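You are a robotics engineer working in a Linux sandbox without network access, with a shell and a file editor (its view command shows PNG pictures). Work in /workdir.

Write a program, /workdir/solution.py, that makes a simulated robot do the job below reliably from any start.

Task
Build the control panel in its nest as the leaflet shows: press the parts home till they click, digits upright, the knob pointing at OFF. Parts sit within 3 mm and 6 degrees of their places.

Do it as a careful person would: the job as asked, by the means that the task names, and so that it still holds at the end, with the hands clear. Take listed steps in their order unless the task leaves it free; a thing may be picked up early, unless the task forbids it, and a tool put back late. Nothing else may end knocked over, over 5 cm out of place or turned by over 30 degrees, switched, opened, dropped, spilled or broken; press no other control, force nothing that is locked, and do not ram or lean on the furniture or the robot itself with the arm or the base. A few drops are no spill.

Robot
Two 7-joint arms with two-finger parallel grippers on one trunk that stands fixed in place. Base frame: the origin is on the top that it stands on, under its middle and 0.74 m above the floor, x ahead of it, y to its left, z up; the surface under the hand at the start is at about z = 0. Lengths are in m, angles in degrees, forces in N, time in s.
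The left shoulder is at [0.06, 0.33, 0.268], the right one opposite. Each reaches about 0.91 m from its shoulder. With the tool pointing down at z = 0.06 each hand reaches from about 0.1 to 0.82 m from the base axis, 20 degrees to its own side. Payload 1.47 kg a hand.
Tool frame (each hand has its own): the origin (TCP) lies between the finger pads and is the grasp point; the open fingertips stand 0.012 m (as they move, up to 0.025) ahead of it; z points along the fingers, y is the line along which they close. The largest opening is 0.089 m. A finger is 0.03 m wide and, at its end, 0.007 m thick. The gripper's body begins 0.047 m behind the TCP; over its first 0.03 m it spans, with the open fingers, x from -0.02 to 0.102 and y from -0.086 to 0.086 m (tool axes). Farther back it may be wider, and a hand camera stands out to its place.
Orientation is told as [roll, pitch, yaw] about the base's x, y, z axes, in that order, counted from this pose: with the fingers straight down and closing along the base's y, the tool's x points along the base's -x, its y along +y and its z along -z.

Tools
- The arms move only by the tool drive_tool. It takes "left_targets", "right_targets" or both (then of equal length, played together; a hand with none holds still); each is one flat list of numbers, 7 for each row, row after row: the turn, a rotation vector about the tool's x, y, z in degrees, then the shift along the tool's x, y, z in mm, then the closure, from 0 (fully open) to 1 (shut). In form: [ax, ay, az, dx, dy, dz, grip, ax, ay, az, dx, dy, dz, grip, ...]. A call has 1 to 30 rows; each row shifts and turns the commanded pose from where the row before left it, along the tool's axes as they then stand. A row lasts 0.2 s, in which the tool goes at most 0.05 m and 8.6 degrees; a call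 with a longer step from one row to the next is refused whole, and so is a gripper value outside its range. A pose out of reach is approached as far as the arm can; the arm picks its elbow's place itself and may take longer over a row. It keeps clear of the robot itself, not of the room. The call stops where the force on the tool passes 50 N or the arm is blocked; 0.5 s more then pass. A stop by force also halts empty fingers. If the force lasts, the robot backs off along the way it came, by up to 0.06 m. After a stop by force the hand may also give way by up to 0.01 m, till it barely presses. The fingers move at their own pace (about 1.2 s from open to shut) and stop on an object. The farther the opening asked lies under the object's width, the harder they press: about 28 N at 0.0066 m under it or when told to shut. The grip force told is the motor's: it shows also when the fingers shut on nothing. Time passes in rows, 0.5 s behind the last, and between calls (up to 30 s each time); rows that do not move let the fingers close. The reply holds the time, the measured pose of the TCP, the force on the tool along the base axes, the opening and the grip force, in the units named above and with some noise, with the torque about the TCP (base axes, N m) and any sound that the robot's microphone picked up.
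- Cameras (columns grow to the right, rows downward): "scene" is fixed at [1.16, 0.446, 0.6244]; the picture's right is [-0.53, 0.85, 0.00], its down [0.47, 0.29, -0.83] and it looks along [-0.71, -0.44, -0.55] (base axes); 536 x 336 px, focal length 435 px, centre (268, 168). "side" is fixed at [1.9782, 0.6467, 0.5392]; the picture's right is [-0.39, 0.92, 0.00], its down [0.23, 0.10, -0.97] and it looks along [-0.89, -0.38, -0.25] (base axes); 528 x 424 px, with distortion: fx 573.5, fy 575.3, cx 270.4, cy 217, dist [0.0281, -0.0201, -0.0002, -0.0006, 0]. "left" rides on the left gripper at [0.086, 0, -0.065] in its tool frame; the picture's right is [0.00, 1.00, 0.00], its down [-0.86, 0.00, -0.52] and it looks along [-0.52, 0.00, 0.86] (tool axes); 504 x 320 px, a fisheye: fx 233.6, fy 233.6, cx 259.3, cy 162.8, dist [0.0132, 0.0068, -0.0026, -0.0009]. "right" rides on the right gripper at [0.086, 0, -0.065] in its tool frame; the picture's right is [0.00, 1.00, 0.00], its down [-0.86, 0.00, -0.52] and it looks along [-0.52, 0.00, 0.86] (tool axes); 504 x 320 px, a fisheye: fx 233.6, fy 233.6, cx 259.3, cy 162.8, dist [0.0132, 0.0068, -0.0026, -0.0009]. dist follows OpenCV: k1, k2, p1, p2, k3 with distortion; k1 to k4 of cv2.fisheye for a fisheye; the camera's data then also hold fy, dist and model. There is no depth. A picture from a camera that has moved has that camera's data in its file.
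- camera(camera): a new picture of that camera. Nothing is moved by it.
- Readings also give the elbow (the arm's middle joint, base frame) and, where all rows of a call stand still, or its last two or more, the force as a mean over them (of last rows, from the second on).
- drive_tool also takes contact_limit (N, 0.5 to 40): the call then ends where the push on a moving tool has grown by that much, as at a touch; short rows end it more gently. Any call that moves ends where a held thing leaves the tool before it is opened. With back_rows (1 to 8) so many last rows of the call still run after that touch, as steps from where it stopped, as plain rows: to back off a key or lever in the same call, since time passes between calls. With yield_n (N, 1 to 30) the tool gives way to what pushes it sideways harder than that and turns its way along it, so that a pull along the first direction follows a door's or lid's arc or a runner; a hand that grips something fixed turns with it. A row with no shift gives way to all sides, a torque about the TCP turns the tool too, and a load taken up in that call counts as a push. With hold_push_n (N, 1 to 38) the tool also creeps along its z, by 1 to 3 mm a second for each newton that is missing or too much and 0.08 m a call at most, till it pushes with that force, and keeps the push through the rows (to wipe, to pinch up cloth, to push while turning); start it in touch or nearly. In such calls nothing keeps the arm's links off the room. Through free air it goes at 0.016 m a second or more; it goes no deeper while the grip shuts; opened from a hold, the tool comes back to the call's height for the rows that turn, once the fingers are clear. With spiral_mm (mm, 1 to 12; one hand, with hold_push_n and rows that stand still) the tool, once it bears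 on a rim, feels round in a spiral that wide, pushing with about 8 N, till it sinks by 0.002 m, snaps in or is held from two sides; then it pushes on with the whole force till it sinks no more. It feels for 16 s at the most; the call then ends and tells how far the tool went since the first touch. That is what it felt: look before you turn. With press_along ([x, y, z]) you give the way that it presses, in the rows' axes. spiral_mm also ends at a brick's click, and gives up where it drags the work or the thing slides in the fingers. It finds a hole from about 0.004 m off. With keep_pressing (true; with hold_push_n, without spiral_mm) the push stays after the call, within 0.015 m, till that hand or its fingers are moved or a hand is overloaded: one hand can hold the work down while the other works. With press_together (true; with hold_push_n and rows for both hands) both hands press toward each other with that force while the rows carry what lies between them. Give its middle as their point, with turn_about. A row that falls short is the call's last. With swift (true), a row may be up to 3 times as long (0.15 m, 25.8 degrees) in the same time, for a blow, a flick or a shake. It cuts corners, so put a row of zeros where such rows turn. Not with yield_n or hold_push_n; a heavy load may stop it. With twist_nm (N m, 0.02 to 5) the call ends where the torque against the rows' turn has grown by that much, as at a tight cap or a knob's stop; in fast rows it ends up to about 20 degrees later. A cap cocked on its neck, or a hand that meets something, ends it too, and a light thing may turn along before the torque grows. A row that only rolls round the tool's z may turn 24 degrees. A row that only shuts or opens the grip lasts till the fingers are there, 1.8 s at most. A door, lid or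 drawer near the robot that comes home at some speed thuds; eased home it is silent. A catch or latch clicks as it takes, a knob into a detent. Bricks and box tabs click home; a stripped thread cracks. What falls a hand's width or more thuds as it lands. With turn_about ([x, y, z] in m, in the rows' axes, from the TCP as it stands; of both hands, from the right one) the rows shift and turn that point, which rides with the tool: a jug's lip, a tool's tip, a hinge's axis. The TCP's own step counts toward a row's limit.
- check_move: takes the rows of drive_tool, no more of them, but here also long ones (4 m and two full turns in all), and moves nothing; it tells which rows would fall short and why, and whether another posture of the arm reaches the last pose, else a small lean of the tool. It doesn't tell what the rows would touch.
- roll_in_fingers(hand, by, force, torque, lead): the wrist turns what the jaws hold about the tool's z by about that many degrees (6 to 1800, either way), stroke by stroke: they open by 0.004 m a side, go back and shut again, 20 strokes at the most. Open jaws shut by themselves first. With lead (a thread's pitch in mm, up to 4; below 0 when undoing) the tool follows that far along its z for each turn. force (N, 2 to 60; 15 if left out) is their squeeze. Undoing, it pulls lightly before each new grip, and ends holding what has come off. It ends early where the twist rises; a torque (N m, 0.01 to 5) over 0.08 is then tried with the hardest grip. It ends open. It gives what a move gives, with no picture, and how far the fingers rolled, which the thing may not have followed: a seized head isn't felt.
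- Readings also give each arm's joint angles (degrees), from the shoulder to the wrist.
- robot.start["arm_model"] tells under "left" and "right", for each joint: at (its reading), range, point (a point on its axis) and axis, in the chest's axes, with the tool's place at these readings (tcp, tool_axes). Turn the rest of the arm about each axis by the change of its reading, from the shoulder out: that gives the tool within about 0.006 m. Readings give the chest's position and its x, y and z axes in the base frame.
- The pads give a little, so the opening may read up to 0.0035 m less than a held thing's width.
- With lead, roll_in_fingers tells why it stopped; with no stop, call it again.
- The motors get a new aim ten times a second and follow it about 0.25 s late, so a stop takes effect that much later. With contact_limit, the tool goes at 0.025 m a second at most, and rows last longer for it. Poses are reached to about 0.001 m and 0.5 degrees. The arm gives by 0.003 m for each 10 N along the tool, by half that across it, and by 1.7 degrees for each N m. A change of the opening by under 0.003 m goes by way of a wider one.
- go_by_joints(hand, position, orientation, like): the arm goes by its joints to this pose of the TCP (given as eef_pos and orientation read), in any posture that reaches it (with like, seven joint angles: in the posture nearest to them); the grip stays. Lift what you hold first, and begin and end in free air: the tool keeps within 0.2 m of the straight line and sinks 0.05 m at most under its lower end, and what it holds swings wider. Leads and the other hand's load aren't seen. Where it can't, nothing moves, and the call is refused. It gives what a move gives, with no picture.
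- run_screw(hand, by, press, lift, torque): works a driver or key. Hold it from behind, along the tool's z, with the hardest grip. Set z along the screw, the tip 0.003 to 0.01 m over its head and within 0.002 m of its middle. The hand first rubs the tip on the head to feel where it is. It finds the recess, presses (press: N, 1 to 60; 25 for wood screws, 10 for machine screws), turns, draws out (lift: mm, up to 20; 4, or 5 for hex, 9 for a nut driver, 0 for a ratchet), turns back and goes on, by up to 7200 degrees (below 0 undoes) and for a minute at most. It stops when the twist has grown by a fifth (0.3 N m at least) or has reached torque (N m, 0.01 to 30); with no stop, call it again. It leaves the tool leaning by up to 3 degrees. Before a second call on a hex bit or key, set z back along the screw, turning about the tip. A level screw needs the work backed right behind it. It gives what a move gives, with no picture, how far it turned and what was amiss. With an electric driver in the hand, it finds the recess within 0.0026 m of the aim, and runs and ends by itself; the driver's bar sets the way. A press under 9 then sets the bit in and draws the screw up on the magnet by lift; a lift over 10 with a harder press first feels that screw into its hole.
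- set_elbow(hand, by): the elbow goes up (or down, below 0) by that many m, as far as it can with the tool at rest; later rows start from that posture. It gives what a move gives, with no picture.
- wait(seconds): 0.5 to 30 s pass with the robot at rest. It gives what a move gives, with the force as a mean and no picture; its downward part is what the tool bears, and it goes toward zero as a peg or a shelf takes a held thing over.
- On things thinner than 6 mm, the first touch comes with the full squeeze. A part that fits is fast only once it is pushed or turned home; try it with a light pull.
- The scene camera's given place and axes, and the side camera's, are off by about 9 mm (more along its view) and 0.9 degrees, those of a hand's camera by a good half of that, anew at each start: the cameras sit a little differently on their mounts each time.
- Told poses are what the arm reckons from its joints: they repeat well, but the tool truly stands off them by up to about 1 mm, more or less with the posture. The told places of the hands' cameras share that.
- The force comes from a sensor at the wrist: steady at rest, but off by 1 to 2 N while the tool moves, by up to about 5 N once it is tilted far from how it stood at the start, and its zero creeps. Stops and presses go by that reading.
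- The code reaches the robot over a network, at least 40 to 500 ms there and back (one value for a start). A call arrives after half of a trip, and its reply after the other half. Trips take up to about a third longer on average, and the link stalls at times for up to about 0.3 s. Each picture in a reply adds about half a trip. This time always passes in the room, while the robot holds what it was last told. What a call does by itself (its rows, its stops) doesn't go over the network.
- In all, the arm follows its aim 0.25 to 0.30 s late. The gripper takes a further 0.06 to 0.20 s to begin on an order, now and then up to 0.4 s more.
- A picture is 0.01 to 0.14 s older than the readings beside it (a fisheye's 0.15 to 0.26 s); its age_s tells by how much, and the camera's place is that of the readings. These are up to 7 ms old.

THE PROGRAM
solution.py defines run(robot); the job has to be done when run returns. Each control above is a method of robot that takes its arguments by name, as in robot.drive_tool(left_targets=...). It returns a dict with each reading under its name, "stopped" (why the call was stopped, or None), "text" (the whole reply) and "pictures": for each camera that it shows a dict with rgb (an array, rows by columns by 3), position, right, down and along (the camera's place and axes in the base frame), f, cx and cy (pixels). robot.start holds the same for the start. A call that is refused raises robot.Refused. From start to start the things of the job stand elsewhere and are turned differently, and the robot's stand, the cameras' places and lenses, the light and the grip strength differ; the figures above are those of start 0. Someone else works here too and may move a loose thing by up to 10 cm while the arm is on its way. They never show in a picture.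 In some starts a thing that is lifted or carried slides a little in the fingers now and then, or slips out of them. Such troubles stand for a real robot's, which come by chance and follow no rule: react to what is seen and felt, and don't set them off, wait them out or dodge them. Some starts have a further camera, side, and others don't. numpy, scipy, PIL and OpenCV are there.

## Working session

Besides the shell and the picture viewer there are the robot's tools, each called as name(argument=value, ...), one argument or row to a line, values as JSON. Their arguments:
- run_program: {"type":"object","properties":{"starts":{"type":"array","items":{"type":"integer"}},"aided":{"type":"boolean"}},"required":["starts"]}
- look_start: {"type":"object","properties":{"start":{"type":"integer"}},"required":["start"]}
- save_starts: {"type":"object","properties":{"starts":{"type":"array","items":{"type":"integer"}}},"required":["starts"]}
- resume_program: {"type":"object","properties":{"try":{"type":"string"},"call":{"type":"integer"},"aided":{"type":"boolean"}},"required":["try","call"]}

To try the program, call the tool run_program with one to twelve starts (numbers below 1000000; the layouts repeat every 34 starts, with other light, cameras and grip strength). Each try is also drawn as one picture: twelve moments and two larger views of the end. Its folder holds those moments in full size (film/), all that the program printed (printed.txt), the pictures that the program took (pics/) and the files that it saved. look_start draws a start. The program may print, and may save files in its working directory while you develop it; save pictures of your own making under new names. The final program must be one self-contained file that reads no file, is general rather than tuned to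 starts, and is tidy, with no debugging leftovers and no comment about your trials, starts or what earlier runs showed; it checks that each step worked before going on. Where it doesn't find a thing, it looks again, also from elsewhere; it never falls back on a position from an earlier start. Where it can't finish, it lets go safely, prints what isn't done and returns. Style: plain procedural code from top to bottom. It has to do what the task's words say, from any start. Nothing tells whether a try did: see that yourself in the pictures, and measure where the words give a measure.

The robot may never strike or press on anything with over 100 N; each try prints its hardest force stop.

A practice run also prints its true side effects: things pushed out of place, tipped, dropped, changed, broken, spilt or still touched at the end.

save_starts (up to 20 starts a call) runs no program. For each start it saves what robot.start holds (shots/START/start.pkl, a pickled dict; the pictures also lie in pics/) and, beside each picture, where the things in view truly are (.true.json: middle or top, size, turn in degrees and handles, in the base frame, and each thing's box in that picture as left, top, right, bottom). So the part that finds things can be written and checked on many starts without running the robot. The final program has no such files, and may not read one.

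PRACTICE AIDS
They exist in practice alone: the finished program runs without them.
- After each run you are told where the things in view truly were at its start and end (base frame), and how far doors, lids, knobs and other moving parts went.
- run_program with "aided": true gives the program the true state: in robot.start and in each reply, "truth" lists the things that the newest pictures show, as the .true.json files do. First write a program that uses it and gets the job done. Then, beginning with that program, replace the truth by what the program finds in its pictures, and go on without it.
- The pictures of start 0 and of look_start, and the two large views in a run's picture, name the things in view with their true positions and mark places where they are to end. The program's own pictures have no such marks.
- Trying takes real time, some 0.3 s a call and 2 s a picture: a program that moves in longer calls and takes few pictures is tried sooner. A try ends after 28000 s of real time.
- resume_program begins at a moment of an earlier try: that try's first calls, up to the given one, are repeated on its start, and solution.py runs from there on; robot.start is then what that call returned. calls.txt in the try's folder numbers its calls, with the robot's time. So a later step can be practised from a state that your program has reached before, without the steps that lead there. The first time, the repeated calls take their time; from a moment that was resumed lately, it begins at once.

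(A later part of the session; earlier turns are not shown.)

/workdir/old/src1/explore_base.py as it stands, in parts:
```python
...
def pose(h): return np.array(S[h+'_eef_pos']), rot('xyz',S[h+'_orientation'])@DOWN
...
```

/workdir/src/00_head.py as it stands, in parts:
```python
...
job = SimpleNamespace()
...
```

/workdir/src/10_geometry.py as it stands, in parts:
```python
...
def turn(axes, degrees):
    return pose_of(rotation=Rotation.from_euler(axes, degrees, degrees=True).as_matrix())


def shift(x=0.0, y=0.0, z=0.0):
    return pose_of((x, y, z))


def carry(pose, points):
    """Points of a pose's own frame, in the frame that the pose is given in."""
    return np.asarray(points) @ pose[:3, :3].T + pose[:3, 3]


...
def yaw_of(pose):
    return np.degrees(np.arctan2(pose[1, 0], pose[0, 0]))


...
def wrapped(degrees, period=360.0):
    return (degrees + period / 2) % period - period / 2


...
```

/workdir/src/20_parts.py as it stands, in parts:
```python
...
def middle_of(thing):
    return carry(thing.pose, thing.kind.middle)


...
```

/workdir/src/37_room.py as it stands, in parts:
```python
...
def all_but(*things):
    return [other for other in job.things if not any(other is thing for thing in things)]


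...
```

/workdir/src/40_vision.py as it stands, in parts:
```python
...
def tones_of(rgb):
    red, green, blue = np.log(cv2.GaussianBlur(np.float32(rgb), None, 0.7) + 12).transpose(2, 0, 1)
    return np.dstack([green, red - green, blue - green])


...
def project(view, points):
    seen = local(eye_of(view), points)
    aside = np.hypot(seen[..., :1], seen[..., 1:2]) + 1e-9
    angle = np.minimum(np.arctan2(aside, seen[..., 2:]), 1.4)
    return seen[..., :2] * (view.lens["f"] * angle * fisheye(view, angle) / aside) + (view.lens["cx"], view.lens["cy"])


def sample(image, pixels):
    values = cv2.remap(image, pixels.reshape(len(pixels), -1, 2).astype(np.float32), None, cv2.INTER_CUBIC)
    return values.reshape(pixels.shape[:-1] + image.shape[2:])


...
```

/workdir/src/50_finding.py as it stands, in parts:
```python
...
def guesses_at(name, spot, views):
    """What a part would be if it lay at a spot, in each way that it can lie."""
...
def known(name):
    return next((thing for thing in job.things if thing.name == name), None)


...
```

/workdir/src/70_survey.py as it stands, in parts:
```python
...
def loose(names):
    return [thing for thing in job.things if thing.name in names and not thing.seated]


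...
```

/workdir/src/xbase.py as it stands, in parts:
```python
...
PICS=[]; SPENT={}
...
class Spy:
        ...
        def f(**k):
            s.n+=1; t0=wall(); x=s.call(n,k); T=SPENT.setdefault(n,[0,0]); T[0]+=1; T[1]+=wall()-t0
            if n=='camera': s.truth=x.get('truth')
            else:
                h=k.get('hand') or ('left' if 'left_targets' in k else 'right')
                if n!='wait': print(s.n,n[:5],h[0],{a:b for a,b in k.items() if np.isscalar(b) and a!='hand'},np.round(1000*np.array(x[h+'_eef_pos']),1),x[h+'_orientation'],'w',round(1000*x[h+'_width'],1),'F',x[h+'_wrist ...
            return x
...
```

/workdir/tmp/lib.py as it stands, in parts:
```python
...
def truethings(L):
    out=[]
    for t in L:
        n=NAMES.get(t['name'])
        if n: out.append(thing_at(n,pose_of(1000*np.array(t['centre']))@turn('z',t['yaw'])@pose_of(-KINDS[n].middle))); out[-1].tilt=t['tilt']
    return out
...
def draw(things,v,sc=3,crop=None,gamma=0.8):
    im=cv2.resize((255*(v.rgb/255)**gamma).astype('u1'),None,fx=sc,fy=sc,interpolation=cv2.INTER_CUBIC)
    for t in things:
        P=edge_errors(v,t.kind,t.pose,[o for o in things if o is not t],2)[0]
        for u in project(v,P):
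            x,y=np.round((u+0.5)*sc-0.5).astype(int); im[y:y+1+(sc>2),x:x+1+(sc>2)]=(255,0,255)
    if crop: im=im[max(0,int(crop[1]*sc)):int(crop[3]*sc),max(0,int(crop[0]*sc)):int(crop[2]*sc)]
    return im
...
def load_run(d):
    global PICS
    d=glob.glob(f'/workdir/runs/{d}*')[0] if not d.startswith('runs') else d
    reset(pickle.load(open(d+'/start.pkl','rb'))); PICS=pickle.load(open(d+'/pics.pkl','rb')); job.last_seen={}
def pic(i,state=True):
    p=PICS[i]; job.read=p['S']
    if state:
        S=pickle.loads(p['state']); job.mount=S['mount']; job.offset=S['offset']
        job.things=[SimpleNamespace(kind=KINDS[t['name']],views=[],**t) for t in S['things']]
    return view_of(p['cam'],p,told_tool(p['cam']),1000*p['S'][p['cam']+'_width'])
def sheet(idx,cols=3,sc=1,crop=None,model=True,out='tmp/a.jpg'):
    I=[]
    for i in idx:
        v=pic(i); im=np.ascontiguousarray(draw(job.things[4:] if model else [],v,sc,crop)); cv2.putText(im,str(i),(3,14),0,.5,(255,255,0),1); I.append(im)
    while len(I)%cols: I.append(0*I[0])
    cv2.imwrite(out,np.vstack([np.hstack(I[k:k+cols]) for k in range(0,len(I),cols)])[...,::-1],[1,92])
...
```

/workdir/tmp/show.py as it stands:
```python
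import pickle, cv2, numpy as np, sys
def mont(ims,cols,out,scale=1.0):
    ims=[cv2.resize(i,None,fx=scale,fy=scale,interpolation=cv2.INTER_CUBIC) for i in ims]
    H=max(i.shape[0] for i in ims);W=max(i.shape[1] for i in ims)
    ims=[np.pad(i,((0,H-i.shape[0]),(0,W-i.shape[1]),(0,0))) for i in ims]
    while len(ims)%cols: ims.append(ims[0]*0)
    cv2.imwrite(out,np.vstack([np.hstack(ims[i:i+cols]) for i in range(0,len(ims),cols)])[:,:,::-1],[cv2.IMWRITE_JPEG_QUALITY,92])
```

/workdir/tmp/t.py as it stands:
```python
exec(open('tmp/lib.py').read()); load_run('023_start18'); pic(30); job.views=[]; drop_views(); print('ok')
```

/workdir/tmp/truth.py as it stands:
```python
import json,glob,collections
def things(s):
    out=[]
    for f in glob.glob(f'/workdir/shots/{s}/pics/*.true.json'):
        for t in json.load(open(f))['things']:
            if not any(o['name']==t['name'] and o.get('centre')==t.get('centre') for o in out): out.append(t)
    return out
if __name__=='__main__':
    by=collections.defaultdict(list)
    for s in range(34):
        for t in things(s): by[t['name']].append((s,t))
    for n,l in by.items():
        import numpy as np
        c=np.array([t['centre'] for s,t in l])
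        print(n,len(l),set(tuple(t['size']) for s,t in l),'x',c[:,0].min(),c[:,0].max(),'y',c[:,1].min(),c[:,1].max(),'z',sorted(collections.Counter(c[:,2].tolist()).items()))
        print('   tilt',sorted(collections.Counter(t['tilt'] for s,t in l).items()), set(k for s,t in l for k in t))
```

run_program(
  starts=[0,1,9,10,11,18,21,26,33],
  aided=true,
)

```text
start 0: the program ran to its end; ended at 1069 s after 608 calls; force stops 0; side effects: none; picture: runs/024_start0/film.png
truly, at the start (base frame, m): panel housing middle [0.525, 0.169, 0.015], turned 46.0 degrees; circuit board middle [0.699, -0.175, 0.031], turned 177.0 degrees; light ring middle [0.701, -0.074, 0.013], turned -120.0 degrees; relay middle [0.727, 0.159, 0.009], turned -49.0 degrees; relay middle [0.714, 0.117, 0.009], turned -13.0 degrees; display module middle [0.665, -0.277, 0.01], turned 65.0 degrees; buzzer middle [0.858, -0.034, 0.009], turned 8.0 degrees; fascia middle [0.226, -0.201, 0.015], turned -9.0 degrees; red power button middle [0.176, 0.162, 0.009], turned 9.0 degrees; grey option button middle [0.478, -0.172, 0.009], turned 160.0 degrees; grey option button middle [0.253, 0.153, 0.009], turned -36.0 degrees; grey option button middle [0.218, 0.142, 0.009], turned 53.0 degrees; grey option button middle [0.173, -0.096, 0.009], turned 173.0 degrees; grey option button middle [0.261, -0.009, 0.009], turned 101.0 degrees; green start button middle [0.188, 0.256, 0.009], turned -148.0 degrees; display window middle [0.231, -0.08, 0.006], turned 161.0 degrees
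truly, at the end (base frame, m): panel housing middle [0.47, -0.05, 0.027], turned -180.0 degrees; circuit board middle [0.47, -0.05, 0.04], turned -180.0 degrees; light ring middle [0.542, -0.05, 0.035], turned -140.0 degrees; relay middle [0.35, -0.062, 0.033], turned 0.0 degrees; relay middle [0.588, -0.06, 0.033], turned -179.0 degrees; display module middle [0.43, -0.061, 0.034], turned 180.0 degrees; buzzer middle [0.382, -0.061, 0.033], turned 171.0 degrees; fascia middle [0.47, -0.05, 0.042], turned -180.0 degrees; red power button middle [0.176, 0.162, 0.009], turned 9.0 degrees; grey option button middle [0.467, -0.034, 0.049], turned -83.0 degrees; grey option button middle [0.441, -0.034, 0.049], turned -97.0 degrees; grey option button middle [0.493, -0.034, 0.049], turned 21.0 degrees; grey option button middle [0.415, -0.034, 0.049], turned 12.0 degrees; grey option button middle [0.385, 0.157, 0.007], turned -124.0 degrees; green start button middle [0.188, 0.256, 0.009], turned -148.0 degrees; display window middle [0.231, -0.08, 0.006], turned 161.0 degrees
ERROR SystemError('too many')
seated 12 hitches 7 cpu 177

start 1: the program ran to its end; ended at 1100 s after 680 calls; force stops 0; side effects: none; picture: runs/024_start1/film.png
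truly, at the start (base frame, m): panel housing middle [0.472, 0.079, 0.015], turned -1.0 degrees; circuit board middle [0.763, -0.187, 0.031], turned -171.0 degrees; light ring middle [0.668, 0.147, 0.013], turned -90.0 degrees; relay middle [0.689, 0.017, 0.009], turned -111.0 degrees; relay middle [0.794, 0.016, 0.009], turned 50.0 degrees; display module middle [0.726, -0.062, 0.01], turned -147.0 degrees; buzzer middle [0.53, 0.17, 0.009], turned -128.0 degrees; fascia middle [0.375, -0.201, 0.012], turned -27.0 degrees; red power button middle [0.227, 0.177, 0.009], turned 158.0 degrees; grey option button middle [0.281, 0.078, 0.009], turned 170.0 degrees; grey option button middle [0.394, 0.187, 0.009], turned -173.0 degrees; grey option button middle [0.175, -0.11, 0.009], turned -168.0 degrees; grey option button middle [0.457, 0.154, 0.009], turned 7.0 degrees; grey option button middle [0.249, -0.081, 0.009], turned -15.0 degrees; green start button middle [0.138, 0.199, 0.009], turned -36.0 degrees; display window middle [0.208, 0.106, 0.006], turned 17.0 degrees
truly, at the end (base frame, m): panel housing middle [0.47, -0.05, 0.027], turned 180.0 degrees; circuit board middle [0.47, -0.049, 0.04], turned 180.0 degrees; light ring middle [0.542, -0.049, 0.035], turned -117.0 degrees; relay middle [0.588, -0.061, 0.033], turned 0.0 degrees; relay middle [0.35, -0.06, 0.033], turned 0.0 degrees; display module middle [0.43, -0.06, 0.034], turned -180.0 degrees; buzzer middle [0.382, -0.06, 0.033], turned 6.0 degrees; fascia middle [0.47, -0.05, 0.042], turned -180.0 degrees; red power button middle [0.59, -0.034, 0.049], turned 26.0 degrees; grey option button middle [0.442, -0.034, 0.049], turned 23.0 degrees; grey option button middle [0.39, -0.034,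 0.049], turned 90.0 degrees; grey option button middle [0.416, -0.034, 0.049], turned 45.0 degrees; grey option button middle [0.494, -0.034, 0.049], turned 177.0 degrees; grey option button middle [0.468, -0.034, 0.049], turned -169.0 degrees; green start button middle [0.352, -0.034, 0.049], turned -144.0 degrees; display window middle [0.43, -0.061, 0.05], turned -180.0 degrees
seated 17 hitches 3 cpu 154

start 9: the program ran to its end; ended at 1404 s after 756 calls; force stops 0; side effects: none; picture: runs/024_start9/film.png
truly, at the start (base frame, m): panel housing middle [0.743, 0.18, 0.015], turned 149.0 degrees; circuit board middle [0.492, -0.016, 0.034], turned 161.0 degrees; light ring middle [0.776, -0.075, 0.013], turned 176.0 degrees; relay middle [0.74, -0.023, 0.009], turned 43.0 degrees; relay middle [0.519, 0.152, 0.009], turned 48.0 degrees; display module middle [0.673, -0.27, 0.01], turned -159.0 degrees; buzzer middle [0.846, -0.185, 0.009], turned 162.0 degrees; fascia middle [0.368, -0.243, 0.012], turned -173.0 degrees; red power button middle [0.474, -0.143, 0.009], turned -25.0 degrees; grey option button middle [0.27, 0.233, 0.009], turned -91.0 degrees; grey option button middle [0.247, 0.108, 0.009], turned -127.0 degrees; grey option button middle [0.202, -0.082, 0.009], turned -146.0 degrees; grey option button middle [0.286, -0.072, 0.009], turned -87.0 degrees; grey option button middle [0.358, -0.109, 0.009], turned -28.0 degrees; green start button middle [0.074, 0.096, 0.009], turned -109.0 degrees; display window middle [0.414, -0.276, 0.006], turned 37.0 degrees
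truly, at the end (base frame, m): panel housing middle [0.52, -0.05, 0.027], turned 180.0 degrees; circuit board middle [0.52, -0.05, 0.04], turned 180.0 degrees; light ring middle [0.592, -0.05, 0.035], turned -110.0 degrees; relay middle [0.638, -0.061, 0.033], turned 0.0 degrees; relay middle [0.4, -0.06, 0.033], turned 0.0 degrees; display module middle [0.48, -0.061, 0.034], turned 180.0 degrees; buzzer middle [0.432, -0.06, 0.033], turned 129.0 degrees; fascia middle [0.52, -0.05, 0.042], turned -180.0 degrees; red power button middle [0.64, -0.034, 0.049], turned 94.0 degrees; grey option button middle [0.544, -0.034, 0.049], turned 180.0 degrees; grey option button middle [0.492, -0.034, 0.049], turned -173.0 degrees; grey option button middle [0.466, -0.034, 0.049], turned 148.0 degrees; grey option button middle [0.518, -0.034, 0.049], turned -57.0 degrees; grey option button middle [0.44, -0.034, 0.049], turned -129.0 degrees; green start button middle [0.402, -0.034, 0.049], turned -112.0 degrees; display window middle [0.48, -0.061, 0.05], turned 0.0 degrees
seated 17 hitches 1 cpu 175

start 10: the program ran to its end; ended at 1141 s after 585 calls; force stops 0; side effects: none; picture: runs/024_start10/film.png
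truly, at the start (base frame, m): panel housing middle [0.443, 0.199, 0.015], turned 1.0 degrees; circuit board middle [0.511, -0.144, 0.033], turned 108.0 degrees; light ring middle [0.701, -0.014, 0.013], turned 105.0 degrees; relay middle [0.68, -0.273, 0.009], turned 33.0 degrees; relay middle [0.836, 0.037, 0.009], turned -94.0 degrees; display module middle [0.703, -0.096, 0.01], turned 27.0 degrees; buzzer middle [0.637, -0.224, 0.009], turned 162.0 degrees; fascia middle [0.254, -0.18, 0.016], turned -158.0 degrees; red power button middle [0.237, -0.072, 0.009], turned -45.0 degrees; grey option button middle [0.161, -0.059, 0.009], turned 23.0 degrees; grey option button middle [0.199, 0.215, 0.009], turned -81.0 degrees; grey option button middle [0.256, -0.036, 0.009], turned -140.0 degrees; grey option button middle [0.436, 0.021, 0.009], turned 28.0 degrees; grey option button middle [0.25, 0.08, 0.009], turned -161.0 degrees; green start button middle [0.184, 0.26, 0.009], turned 115.0 degrees; display window middle [0.477, -0.213, 0.006], turned 62.0 degrees
truly, at the end (base frame, m): panel housing middle [0.469, -0.05, 0.027], turned -180.0 degrees; circuit board middle [0.47, -0.05, 0.04], turned -180.0 degrees; light ring middle [0.542, -0.049, 0.035], turned 150.0 degrees; relay middle [0.35, -0.061, 0.033], turned 1.0 degrees; relay middle [0.588, -0.061, 0.033], turned 180.0 degrees; display module middle [0.43, -0.061, 0.034], turned 0.0 degrees; buzzer middle [0.382, -0.061, 0.033], turned -3.0 degrees; fascia middle [0.469, -0.05, 0.042], turned -180.0 degrees; red power button middle [0.237, -0.072, 0.009], turned -45.0 degrees; grey option button middle [0.441, -0.034, 0.049], turned 72.0 degrees; grey option button middle [0.467, -0.034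, 0.049], turned -165.0 degrees; grey option button middle [0.407, 0.122, 0.007], turned 105.0 degrees; grey option button middle [0.415, -0.034, 0.049], turned 122.0 degrees; grey option button middle [0.493, -0.034, 0.049], turned 141.0 degrees; green start button middle [0.184, 0.26, 0.009], turned 115.0 degrees; display window middle [0.477, -0.213, 0.006], turned 62.0 degrees
ERROR SystemError('too many')
seated 12 hitches 7 cpu 150

start 11: the program ran to its end; ended at 1347 s after 774 calls; force stops 0; side effects: none; picture: runs/024_start11/film.png
truly, at the start (base frame, m): panel housing middle [0.428, 0.125, 0.015], turned 179.0 degrees; circuit board middle [0.6, -0.097, 0.033], turned -179.0 degrees; light ring middle [0.557, 0.278, 0.013], turned -93.0 degrees; relay middle [0.368, 0.195, 0.009], turned -173.0 degrees; relay middle [0.607, 0.042, 0.009], turned 174.0 degrees; display module middle [0.8, 0.03, 0.01], turned -1.0 degrees; buzzer middle [0.634, -0.197, 0.009], turned -73.0 degrees; fascia middle [0.239, -0.124, 0.016], turned 177.0 degrees; red power button middle [0.192, -0.206, 0.009], turned -178.0 degrees; grey option button middle [0.26, 0.263, 0.009], turned 11.0 degrees; grey option button middle [0.411, -0.119, 0.009], turned 77.0 degrees; grey option button middle [0.092, -0.032, 0.009], turned 112.0 degrees; grey option button middle [0.431, -0.086, 0.009], turned -110.0 degrees; grey option button middle [0.287, 0.219, 0.009], turned -42.0 degrees; green start button middle [0.129, 0.168, 0.009], turned -85.0 degrees; display window middle [0.202, 0.138, 0.006], turned -170.0 degrees
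truly, at the end (base frame, m): panel housing middle [0.419, 0.0, 0.027], turned 0.0 degrees; circuit board middle [0.419, 0.0, 0.04], turned 180.0 degrees; light ring middle [0.491, 0.0, 0.035], turned -167.0 degrees; relay middle [0.537, -0.011, 0.033], turned 180.0 degrees; relay middle [0.299, -0.01, 0.033], turned 1.0 degrees; display module middle [0.379, -0.011, 0.034], turned 180.0 degrees; buzzer middle [0.331, -0.01, 0.033], turned 168.0 degrees; fascia middle [0.419, 0.0, 0.042], turned 180.0 degrees; red power button middle [0.54, 0.015, 0.049], turned -176.0 degrees; grey option button middle [0.392, 0.016, 0.049], turned 86.0 degrees; grey option button middle [0.444, 0.016, 0.049], turned -177.0 degrees; grey option button middle [0.34, 0.016, 0.049], turned -2.0 degrees; grey option button middle [0.418, 0.016, 0.049], turned 79.0 degrees; grey option button middle [0.366, 0.016, 0.049], turned 120.0 degrees; green start button middle [0.302, 0.016, 0.049], turned -14.0 degrees; display window middle [0.379, -0.011, 0.05], turned -1.0 degrees
truly, parts that move: bench meter range knob turns from 0 (shut) to 180 (open) degrees: 0 at the start, 0 to 0 on the way, 0 at the end
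seated 17 hitches 1 cpu 188

start 18: the program ran to its end; ended at 1524 s after 721 calls; force stops 0; side effects: none; picture: runs/024_start18/film.png
truly, at the start (base frame, m): panel housing middle [0.667, 0.184, 0.015], turned 177.0 degrees; circuit board middle [0.541, -0.24, 0.028], turned -140.0 degrees; light ring middle [0.781, -0.034, 0.013], turned -9.0 degrees; relay middle [0.665, 0.039, 0.009], turned -110.0 degrees; relay middle [0.679, -0.057, 0.009], turned 172.0 degrees; display module middle [0.75, 0.092, 0.01], turned 160.0 degrees; buzzer middle [0.634, 0.086, 0.009], turned -96.0 degrees; fascia middle [0.197, -0.18, 0.006], turned -92.0 degrees; red power button middle [0.368, 0.05, 0.009], turned -179.0 degrees; grey option button middle [0.423, 0.141, 0.009], turned -161.0 degrees; grey option button middle [0.402, 0.221, 0.009], turned 32.0 degrees; grey option button middle [0.136, -0.104, 0.009], turned -118.0 degrees; grey option button middle [0.285, -0.099, 0.009], turned -43.0 degrees; grey option button middle [0.317, 0.075, 0.009], turned -1.0 degrees; green start button middle [0.428, 0.097, 0.009], turned -6.0 degrees; display window middle [0.102, -0.18, 0.006], turned 5.0 degrees
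truly, at the end (base frame, m): panel housing middle [0.47, -0.049, 0.027], turned 0.0 degrees; circuit board middle [0.47, -0.049, 0.04], turned -180.0 degrees; light ring middle [0.542, -0.049, 0.035], turned -91.0 degrees; relay middle [0.35, -0.06, 0.033], turned 1.0 degrees; relay middle [0.588, -0.06, 0.033], turned 0.0 degrees; display module middle [0.43, -0.06, 0.034], turned 0.0 degrees; buzzer middle [0.382, -0.06, 0.033], turned 64.0 degrees; fascia middle [0.47, -0.049, 0.042], turned 180.0 degrees; red power button middle [0.59, -0.034, 0.049], turned 159.0 degrees; grey option button middle [0.468, -0.033, 0.049], turned 154.0 degrees; grey option button middle [0.416, -0.033, 0.049], turned -73.0 degrees; grey option button middle [0.442, -0.033, 0.049], turned 89.0 degrees; grey option button middle [0.39, -0.033, 0.049], turned -55.0 degrees; grey option button middle [0.494, -0.034, 0.049], turned -47.0 degrees; green start button middle [0.352, -0.033, 0.049], turned 7.0 degrees; display window middle [0.43, -0.06, 0.05], turned 0.0 degrees
seated 17 hitches 0 cpu 152

start 21: the program ran to its end; ended at 644 s after 408 calls; force stops 0; side effects: none; picture: runs/024_start21/film.png
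truly, at the start (base frame, m): panel housing middle [0.419, 0.127, 0.015], turned 180.0 degrees; circuit board middle [0.672, -0.102, 0.029], turned -74.0 degrees; light ring middle [0.573, 0.235, 0.013], turned 171.0 degrees; relay middle [0.548, 0.3, 0.009], turned 17.0 degrees; relay middle [0.614, 0.084, 0.009], turned 170.0 degrees; display module middle [0.445, -0.168, 0.01], turned -120.0 degrees; buzzer middle [0.772, 0.136, 0.009], turned 13.0 degrees; fascia middle [0.233, -0.165, 0.012], turned -51.0 degrees; red power button middle [0.192, 0.0, 0.009], turned -115.0 degrees; grey option button middle [0.458, 0.069, 0.009], turned -178.0 degrees; grey option button middle [0.205, 0.211, 0.009], turned 12.0 degrees; grey option button middle [0.131, 0.152, 0.009], turned -138.0 degrees; grey option button middle [0.369, 0.206, 0.009], turned -145.0 degrees; grey option button middle [0.244, 0.078, 0.009], turned -177.0 degrees; green start button middle [-0.015, 0.09, 0.009], turned 112.0 degrees; display window middle [0.09, -0.015, 0.006], turned -89.0 degrees
truly, at the end (base frame, m): panel housing middle [0.42, 0.0, 0.027], turned 0.0 degrees; circuit board middle [0.42, 0.0, 0.04], turned -180.0 degrees; light ring middle [0.492, 0.0, 0.035], turned -66.0 degrees; relay middle [0.3, -0.011, 0.033], turned 1.0 degrees; relay middle [0.538, -0.011, 0.033], turned -179.0 degrees; display module middle [0.38, -0.011, 0.034], turned -180.0 degrees; buzzer middle [0.332, -0.011, 0.033], turned 0.0 degrees; fascia middle [0.42, 0.0, 0.042], turned -180.0 degrees; red power button middle [0.192, 0.0, 0.009], turned -115.0 degrees; grey option button middle [0.458, 0.069, 0.009], turned -178.0 degrees; grey option button middle [0.205, 0.211, 0.009],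 turned 12.0 degrees; grey option button middle [0.131, 0.152, 0.009], turned -138.0 degrees; grey option button middle [0.443, 0.016, 0.049], turned -70.0 degrees; grey option button middle [0.244, 0.078, 0.009], turned -177.0 degrees; green start button middle [-0.015, 0.09, 0.009], turned 112.0 degrees; display window middle [0.09, -0.015, 0.006], turned -89.0 degrees
ERROR SystemError('too many')
seated 9 hitches 7 cpu 130

start 26: the program ran to its end; ended at 798 s after 425 calls; force stops 0; side effects: none; picture: runs/024_start26/film.png
truly, at the start (base frame, m): panel housing middle [0.139, 0.071, 0.015], turned 98.0 degrees; circuit board middle [0.379, 0.338, 0.023], turned 95.0 degrees; light ring middle [0.149, 0.387, 0.013], turned -9.0 degrees; relay middle [0.231, 0.362, 0.009], turned -156.0 degrees; relay middle [0.235, 0.278, 0.009], turned 119.0 degrees; display module middle [0.013, 0.156, 0.01], turned -66.0 degrees; buzzer middle [0.166, 0.25, 0.009], turned 37.0 degrees; fascia middle [0.388, -0.088, 0.01], turned 22.0 degrees; red power button middle [0.2, -0.168, 0.007], turned 24.0 degrees; grey option button middle [0.125, -0.186, 0.009], turned -90.0 degrees; grey option button middle [0.217, -0.39, 0.009], turned 176.0 degrees; grey option button middle [0.13, -0.141, 0.009], turned -118.0 degrees; grey option button middle [0.457, -0.215, 0.009], turned 146.0 degrees; grey option button middle [0.048, 0.063, 0.009], turned -144.0 degrees; green start button middle [0.092, -0.258, 0.009], turned -153.0 degrees; display window middle [0.064, -0.162, 0.006], turned -154.0 degrees
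truly, at the end (base frame, m): panel housing middle [0.25, 0.068, 0.027], turned -90.0 degrees; circuit board middle [0.25, 0.068, 0.04], turned -90.0 degrees; light ring middle [0.149, 0.387, 0.013], turned -9.0 degrees; relay middle [0.262, -0.052, 0.033], turned -90.0 degrees; relay middle [0.261, 0.186, 0.033], turned -89.0 degrees; display module middle [0.091, 0.124, 0.01], turned -65.0 degrees; buzzer middle [0.261, -0.02, 0.033], turned -16.0 degrees; fascia middle [0.457, 0.237, 0.006], turned 105.0 degrees; red power button middle [0.2, -0.168, 0.007], turned 24.0 degrees; grey option button middle [0.125, -0.186, 0.009], turned -90.0 degrees; grey option button middle [0.217, -0.39, 0.009], turned 176.0 degrees; grey option button middle [0.13, -0.141, 0.009], turned -118.0 degrees; grey option button middle [0.457, -0.215, 0.009], turned 146.0 degrees; grey option button middle [0.048, 0.063, 0.009], turned -144.0 degrees; green start button middle [0.092, -0.258, 0.009], turned -153.0 degrees; display window middle [0.064, -0.162, 0.006], turned -154.0 degrees
ERROR SystemError('too many')
seated 5 hitches 7 cpu 219

start 33: the program ran to its end; ended at 1040 s after 609 calls; force stops 0; side effects: none; picture: runs/024_start33/film.png
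truly, at the start (base frame, m): panel housing middle [0.419, 0.127, 0.015], turned 180.0 degrees; circuit board middle [0.544, -0.128, 0.033], turned -173.0 degrees; light ring middle [0.838, 0.013, 0.013], turned -147.0 degrees; relay middle [0.655, 0.019, 0.009], turned -92.0 degrees; relay middle [0.63, 0.099, 0.009], turned -133.0 degrees; display module middle [0.532, -0.225, 0.01], turned 52.0 degrees; buzzer middle [0.568, -0.06, 0.009], turned -101.0 degrees; fascia middle [0.209, -0.189, 0.011], turned -14.0 degrees; red power button middle [0.026, 0.123, 0.009], turned -148.0 degrees; grey option button middle [0.229, -0.015, 0.009], turned 29.0 degrees; grey option button middle [0.35, -0.071, 0.007], turned -2.0 degrees; grey option button middle [0.318, 0.072, 0.009], turned -91.0 degrees; grey option button middle [0.239, 0.136, 0.009], turned -19.0 degrees; grey option button middle [0.263, 0.271, 0.009], turned 92.0 degrees; green start button middle [0.161, 0.234, 0.009], turned -159.0 degrees; display window middle [0.351, 0.246, 0.006], turned 33.0 degrees
truly, at the end (base frame, m): panel housing middle [0.42, 0.0, 0.027], turned 0.0 degrees; circuit board middle [0.42, 0.001, 0.04], turned 180.0 degrees; light ring middle [0.492, 0.001, 0.035], turned -74.0 degrees; relay middle [0.3, -0.01, 0.033], turned 0.0 degrees; relay middle [0.538, -0.011, 0.033], turned 0.0 degrees; display module middle [0.38, -0.01, 0.034], turned 180.0 degrees; buzzer middle [0.332, -0.01, 0.033], turned 78.0 degrees; fascia middle [0.42, 0.0, 0.042], turned 180.0 degrees; red power button middle [0.026, 0.123, 0.009], turned -148.0 degrees; grey option button middle [0.418, 0.016, 0.049], turned -155.0 degrees; grey option button middle [0.366, 0.017, 0.049],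 turned -153.0 degrees; grey option button middle [0.392, 0.016, 0.049], turned 24.0 degrees; grey option button middle [0.444, 0.016, 0.049], turned 52.0 degrees; grey option button middle [0.342, 0.413, 0.007], turned -8.0 degrees; green start button middle [0.161, 0.234, 0.009], turned -159.0 degrees; display window middle [0.351, 0.246, 0.006], turned 33.0 degrees
ERROR SystemError('too many')
seated 12 hitches 7 cpu 165
```

```bash
cd /workdir; for s in 0 10; do echo == $s; grep -A200 -m1 "MOVE grey" runs/024_start$s/log.txt | grep -E "GREY|MOVE|laid|HITCH|found" | cut -c1-135 | tail -n +1 | head -20; done
```

```text
== 0
453/93 MOVE grey button right [271.2 -9.2 31. ] yaw 0.2 tilt 180.0 -> [367.8 165.3 30.2] yaw 169.1 tilt 120.0
471/95  laid [-0.3 -0.5 -0.3 0.3 0.1 0.1] [-0.5, 0.1, -0.9]
480/97 GREY BUTTON [366. 164.8 7. ] yaw -102.6 tilt 90.0 0.45 0.39 1.49 854 | true [0.8 0.2 -0. ] tilt 90/90
480/97 MOVE grey button right [346.7 169.1 30.4] yaw 167.4 tilt 150.0 -> [386.3 153.3 26.5] yaw 150.0 tilt 120.0
497/99  laid [0.1 -0.4 -0.1 0.2 0. 0. ] [-0.1, -0.2, -0.9]
507/101 HITCH the grey button is not where it was
513/103 GREY BUTTON [382.4 155.2 -0. ] yaw 65.5 tilt 0.0 0.5 0.27 1.46 909 | true [-3.4 0.8 -2. ] tilt 90/0
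526/104 HITCH the fingers did not close on the grey button
534/106 GREY BUTTON [379.4 155.9 -0. ] yaw -160.8 tilt 0.0 0.51 0.22 1.42 944 | true [1.6 1.1 -2. ] tilt 90/0
547/107 HITCH the fingers did not close on the grey button
555/109 GREY BUTTON [386.8 156.7 0. ] yaw 86.0 tilt 0.0 0.5 0.24 1.42 979 | true [-2.8 0.3 -2. ] tilt 90/0
568/110 HITCH the fingers did not close on the grey button
576/112 GREY BUTTON [387.2 156.7 -0. ] yaw 51.9 tilt 0.0 0.48 0.24 1.34 1014 | true [-3.2 1.3 -2. ] tilt 90/0
587/113 HITCH the fingers did not close on the grey button
595/115 GREY BUTTON [386.2 156.7 -0. ] yaw -124.9 tilt 0.0 0.53 0.26 1.57 1047 | true [-1.2 1.3 -2. ] tilt 90/0
608/116 HITCH the fingers did not close on the grey button
== 10
522/101 MOVE grey button left [255.1 -44. 28. ] yaw -96.5 tilt 180.0 -> [414.4 126.2 27. ] yaw -178.9 tilt 120.0
538/103  laid [-0.1 -0.5 -0.1 -0.2 0.3 -0.1] [-0.4, -0.1, 1.5]
547/105 GREY BUTTON [403.3 116.8 0. ] yaw -118.7 tilt 0.0 0.42 0.24 1.1 1073 | true [4.7 1.2 -2. ] tilt 90/0
558/106 HITCH the fingers did not close on the grey button
564/108 HITCH the grey button is not where it was
571/110 HITCH the grey button is not where it was
578/112 HITCH the grey button is not where it was
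585/114 HITCH the grey button is not where it was
```

```bash
cd /workdir; cat > tmp/t8.py <<'E'
# display tops in the true frame
exec(open('tmp/lib.py').read()); import re
R=[]
for d in sorted(glob.glob('runs/02[3-9]*')):
  load_run(d)
  for l in open(d+'/log.txt'):
    m=re.match(r'\d+/(\d+) DISPLAY',l)
    if not m: continue
    i=int(m[1]); V=[pic(i-2),pic(i-1)]
    if i>=len(PICS): continue
    pic(i); p=known('display'); t=[t for t in truethings(PICS[i-1]['truth']) if t.name=='display']
    if not p or not t: continue
    wrong=abs(wrapped(yaw_of(t[0].pose)-yaw_of(p.pose)))>90; F=p.pose@turn('z',180*wrong)
    x,y=np.meshgrid(np.arange(-25,25,1/3),np.arange(12,-12,-1/3))
    im=np.hstack([np.uint8(np.clip(sample(v.rgb,project(v,carry(F,np.dstack([x,y,0*x+20])))),0,255)) for v in V]); cv2.putText(im,d[14:]+'W'*int(wrong),(3,12),0,.4,(255,0,0),1); R.append(im)
R=R[:28]
while len(R)%4: R.append(0*R[0])
cv2.imwrite('tmp/a.jpg',np.vstack([np.hstack(R[k:k+4]) for k in range(0,len(R),4)])[...,::-1],[1,92])
E
python tmp/t8.py
```

```text
(no output)
```

View /workdir/tmp/a.jpg

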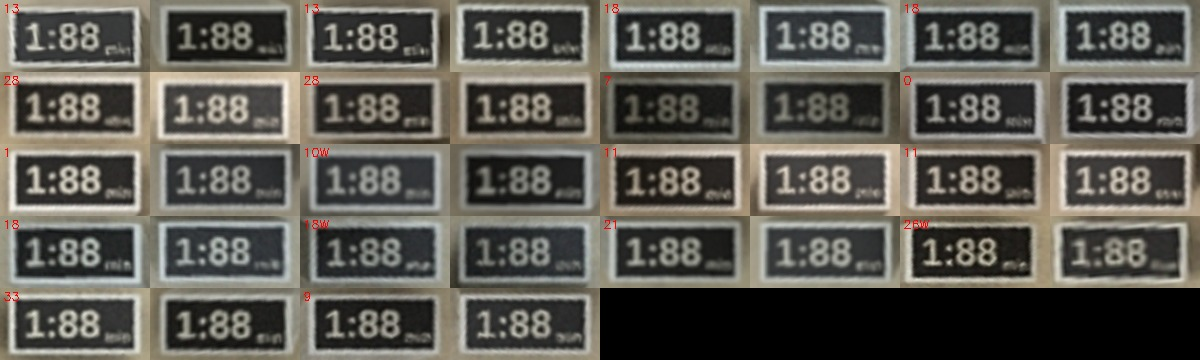

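```bash
cd /workdir; cat > tmp/t7.py <<'E'
# t7.py run i name x y : hypotheses at a close look
exec(open('tmp/lib.py').read()); R=[]
for spec in sys.argv[1:]:
  run,i,n,x,y=spec.split(','); i=int(i); xy=np.array([float(x),float(y)]); load_run(run)
  job.views=[pic(i-2),pic(i-1)]
  job.things=all_but(min(loose([n]),key=lambda t:norm(middle_of(t)[:2]-xy)))
  G=guesses_at(n,shift(*xy),job.views); print([(round(g.score,2).item(),round(g.crispness,2).item()) for g in G])
  for v in job.views:
    x,y=project(v,np.array([[*xy,7.]]))[0].round().astype(int); h=22
    r=[draw(g,v,4,(x-h,y-h,x+h,y+h)) for g in [[]]+[[g] for g in G[:3]]]
    c=v.colours[y-h:y+h,x-h:x+h][...,[0,1,2]]; r.append(cv2.resize(np.uint8(255*c),None,fx=4,fy=4,interpolation=0))
    t=tones_of(v.rgb)[y-h:y+h,x-h:x+h]; f=t[...,2]-t[...,1]; f=(f-f.min())/np.ptp(f); r.append(cv2.resize(np.uint8(255*np.dstack([f]*3)),None,fx=4,fy=4,interpolation=0))
    R.append(np.hstack(r))
cv2.imwrite('tmp/a.jpg',np.vstack(R)[...,::-1],[1,92])
E
python tmp/t7.py "024_start0,106,grey button,381,157" "024_start0,115,grey button,385,158" "024_start10,105,grey button,408,118"; grep -E "^(49[0-9]|50[01]) " runs/024_start0/trace.txt | cut -c1-130; grep -E "^(48[0-9]|49[0-9])/" runs/024_start0/log.txt
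```

```text
[(0.5, 0.19), (0.4, 0.24), (0.41, 0.24)]
[(0.53, 0.26), (0.42, 0.27), (0.46, 0.21)]
[(0.4, 0.26), (0.33, 0.3), (0.31, 0.27)]
490 drive r {} [346.7 169.6  31.2] [0.0, -30.1, -12.3] w 14.0 F [-0.3, 0.2, -0.7] [ 80  36 -13 107 -36  40 -70]  
491 drive r {} [335.3 171.4  95.4] [0.0, -30.1, -12.3] w 14.0 F [-0.4, 0.2, -0.7] [ 80  28 -11 107 -35  47 -73]  
492 go_by r {} [392.2  62.7 237.3] [-7.9, 3.8, -49.7] w 14.0 F [-0.2, -0.2, -0.7] [ 41  14   7  96   3  77 -83]  
493 go_by r {} [404.3 143.   89. ] [0.0, 60.0, -29.9] w 13.6 F [-0.3, 0.1, -0.6] [  22   54   20   76   38   82 -128]  
496 drive r {} [394.4 148.5  50.1] [-0.2, 60.8, -30.2] w 13.6 F [-0.4, 0.3, -1.0] [  23   58   20   76   38   79 -131]  
497 drive r {'contact_limit': 5} [386.7 152.2  26.5] [0.3, 61.1, -29.7] w 13.6 F [-0.1, -0.2, -0.9] [  23   60   20   77   38   77
498 drive r {} [386.4 152.3  26.5] [0.3, 61.2, -29.7] w 29.9 F [-0.2, 0.2, -1.0] [  23   60   20   77   38   77 -132]  
499 drive r {} [404.4 142.4  88. ] [0.4, 61.1, -29.7] w 29.9 F [-0.4, -0.2, -1.0] [  21   55   21   76   38   82 -128]  
500 go_by r {} [414.8 116.9 292.3] [-54.9, 43.8, -86.6] w 29.9 F [-0.3, -0.2, -0.7] [ 26  49  10  54  48 114 -77]  
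501 go_by r {} [418.  177.2  91.8] [-0.2, 23.3, 13.1] w 29.9 F [0.2, 0.1, -1.4] [  48   58    4   51   11   90 -145]  
480/97 GREY BUTTON [366. 164.8 7. ] yaw -102.6 tilt 90.0 0.45 0.39 1.49 854 | true [0.8 0.2 -0. ] tilt 90/90
480/97 MOVE grey button right [346.7 169.1 30.4] yaw 167.4 tilt 150.0 -> [386.3 153.3 26.5] yaw 150.0 tilt 120.0
486/98  hover [0.1 0.5 -0. -0. -0. 0.3] [0.57] | true [0.7 -0.2 -0. ] tilt 90/90
490/98  grip [-0. 0.2 0.5 -0. -0.1 -0. ] 0.0
495/99  in hand [-0.3 0.3 -0. 0. -1.1 0. ] [0.44] | true [0.5 -0.2 -0.9] tilt 3/1
497/99  laid [0.1 -0.4 -0.1 0.2 0. 0. ] [-0.1, -0.2, -0.9]
```

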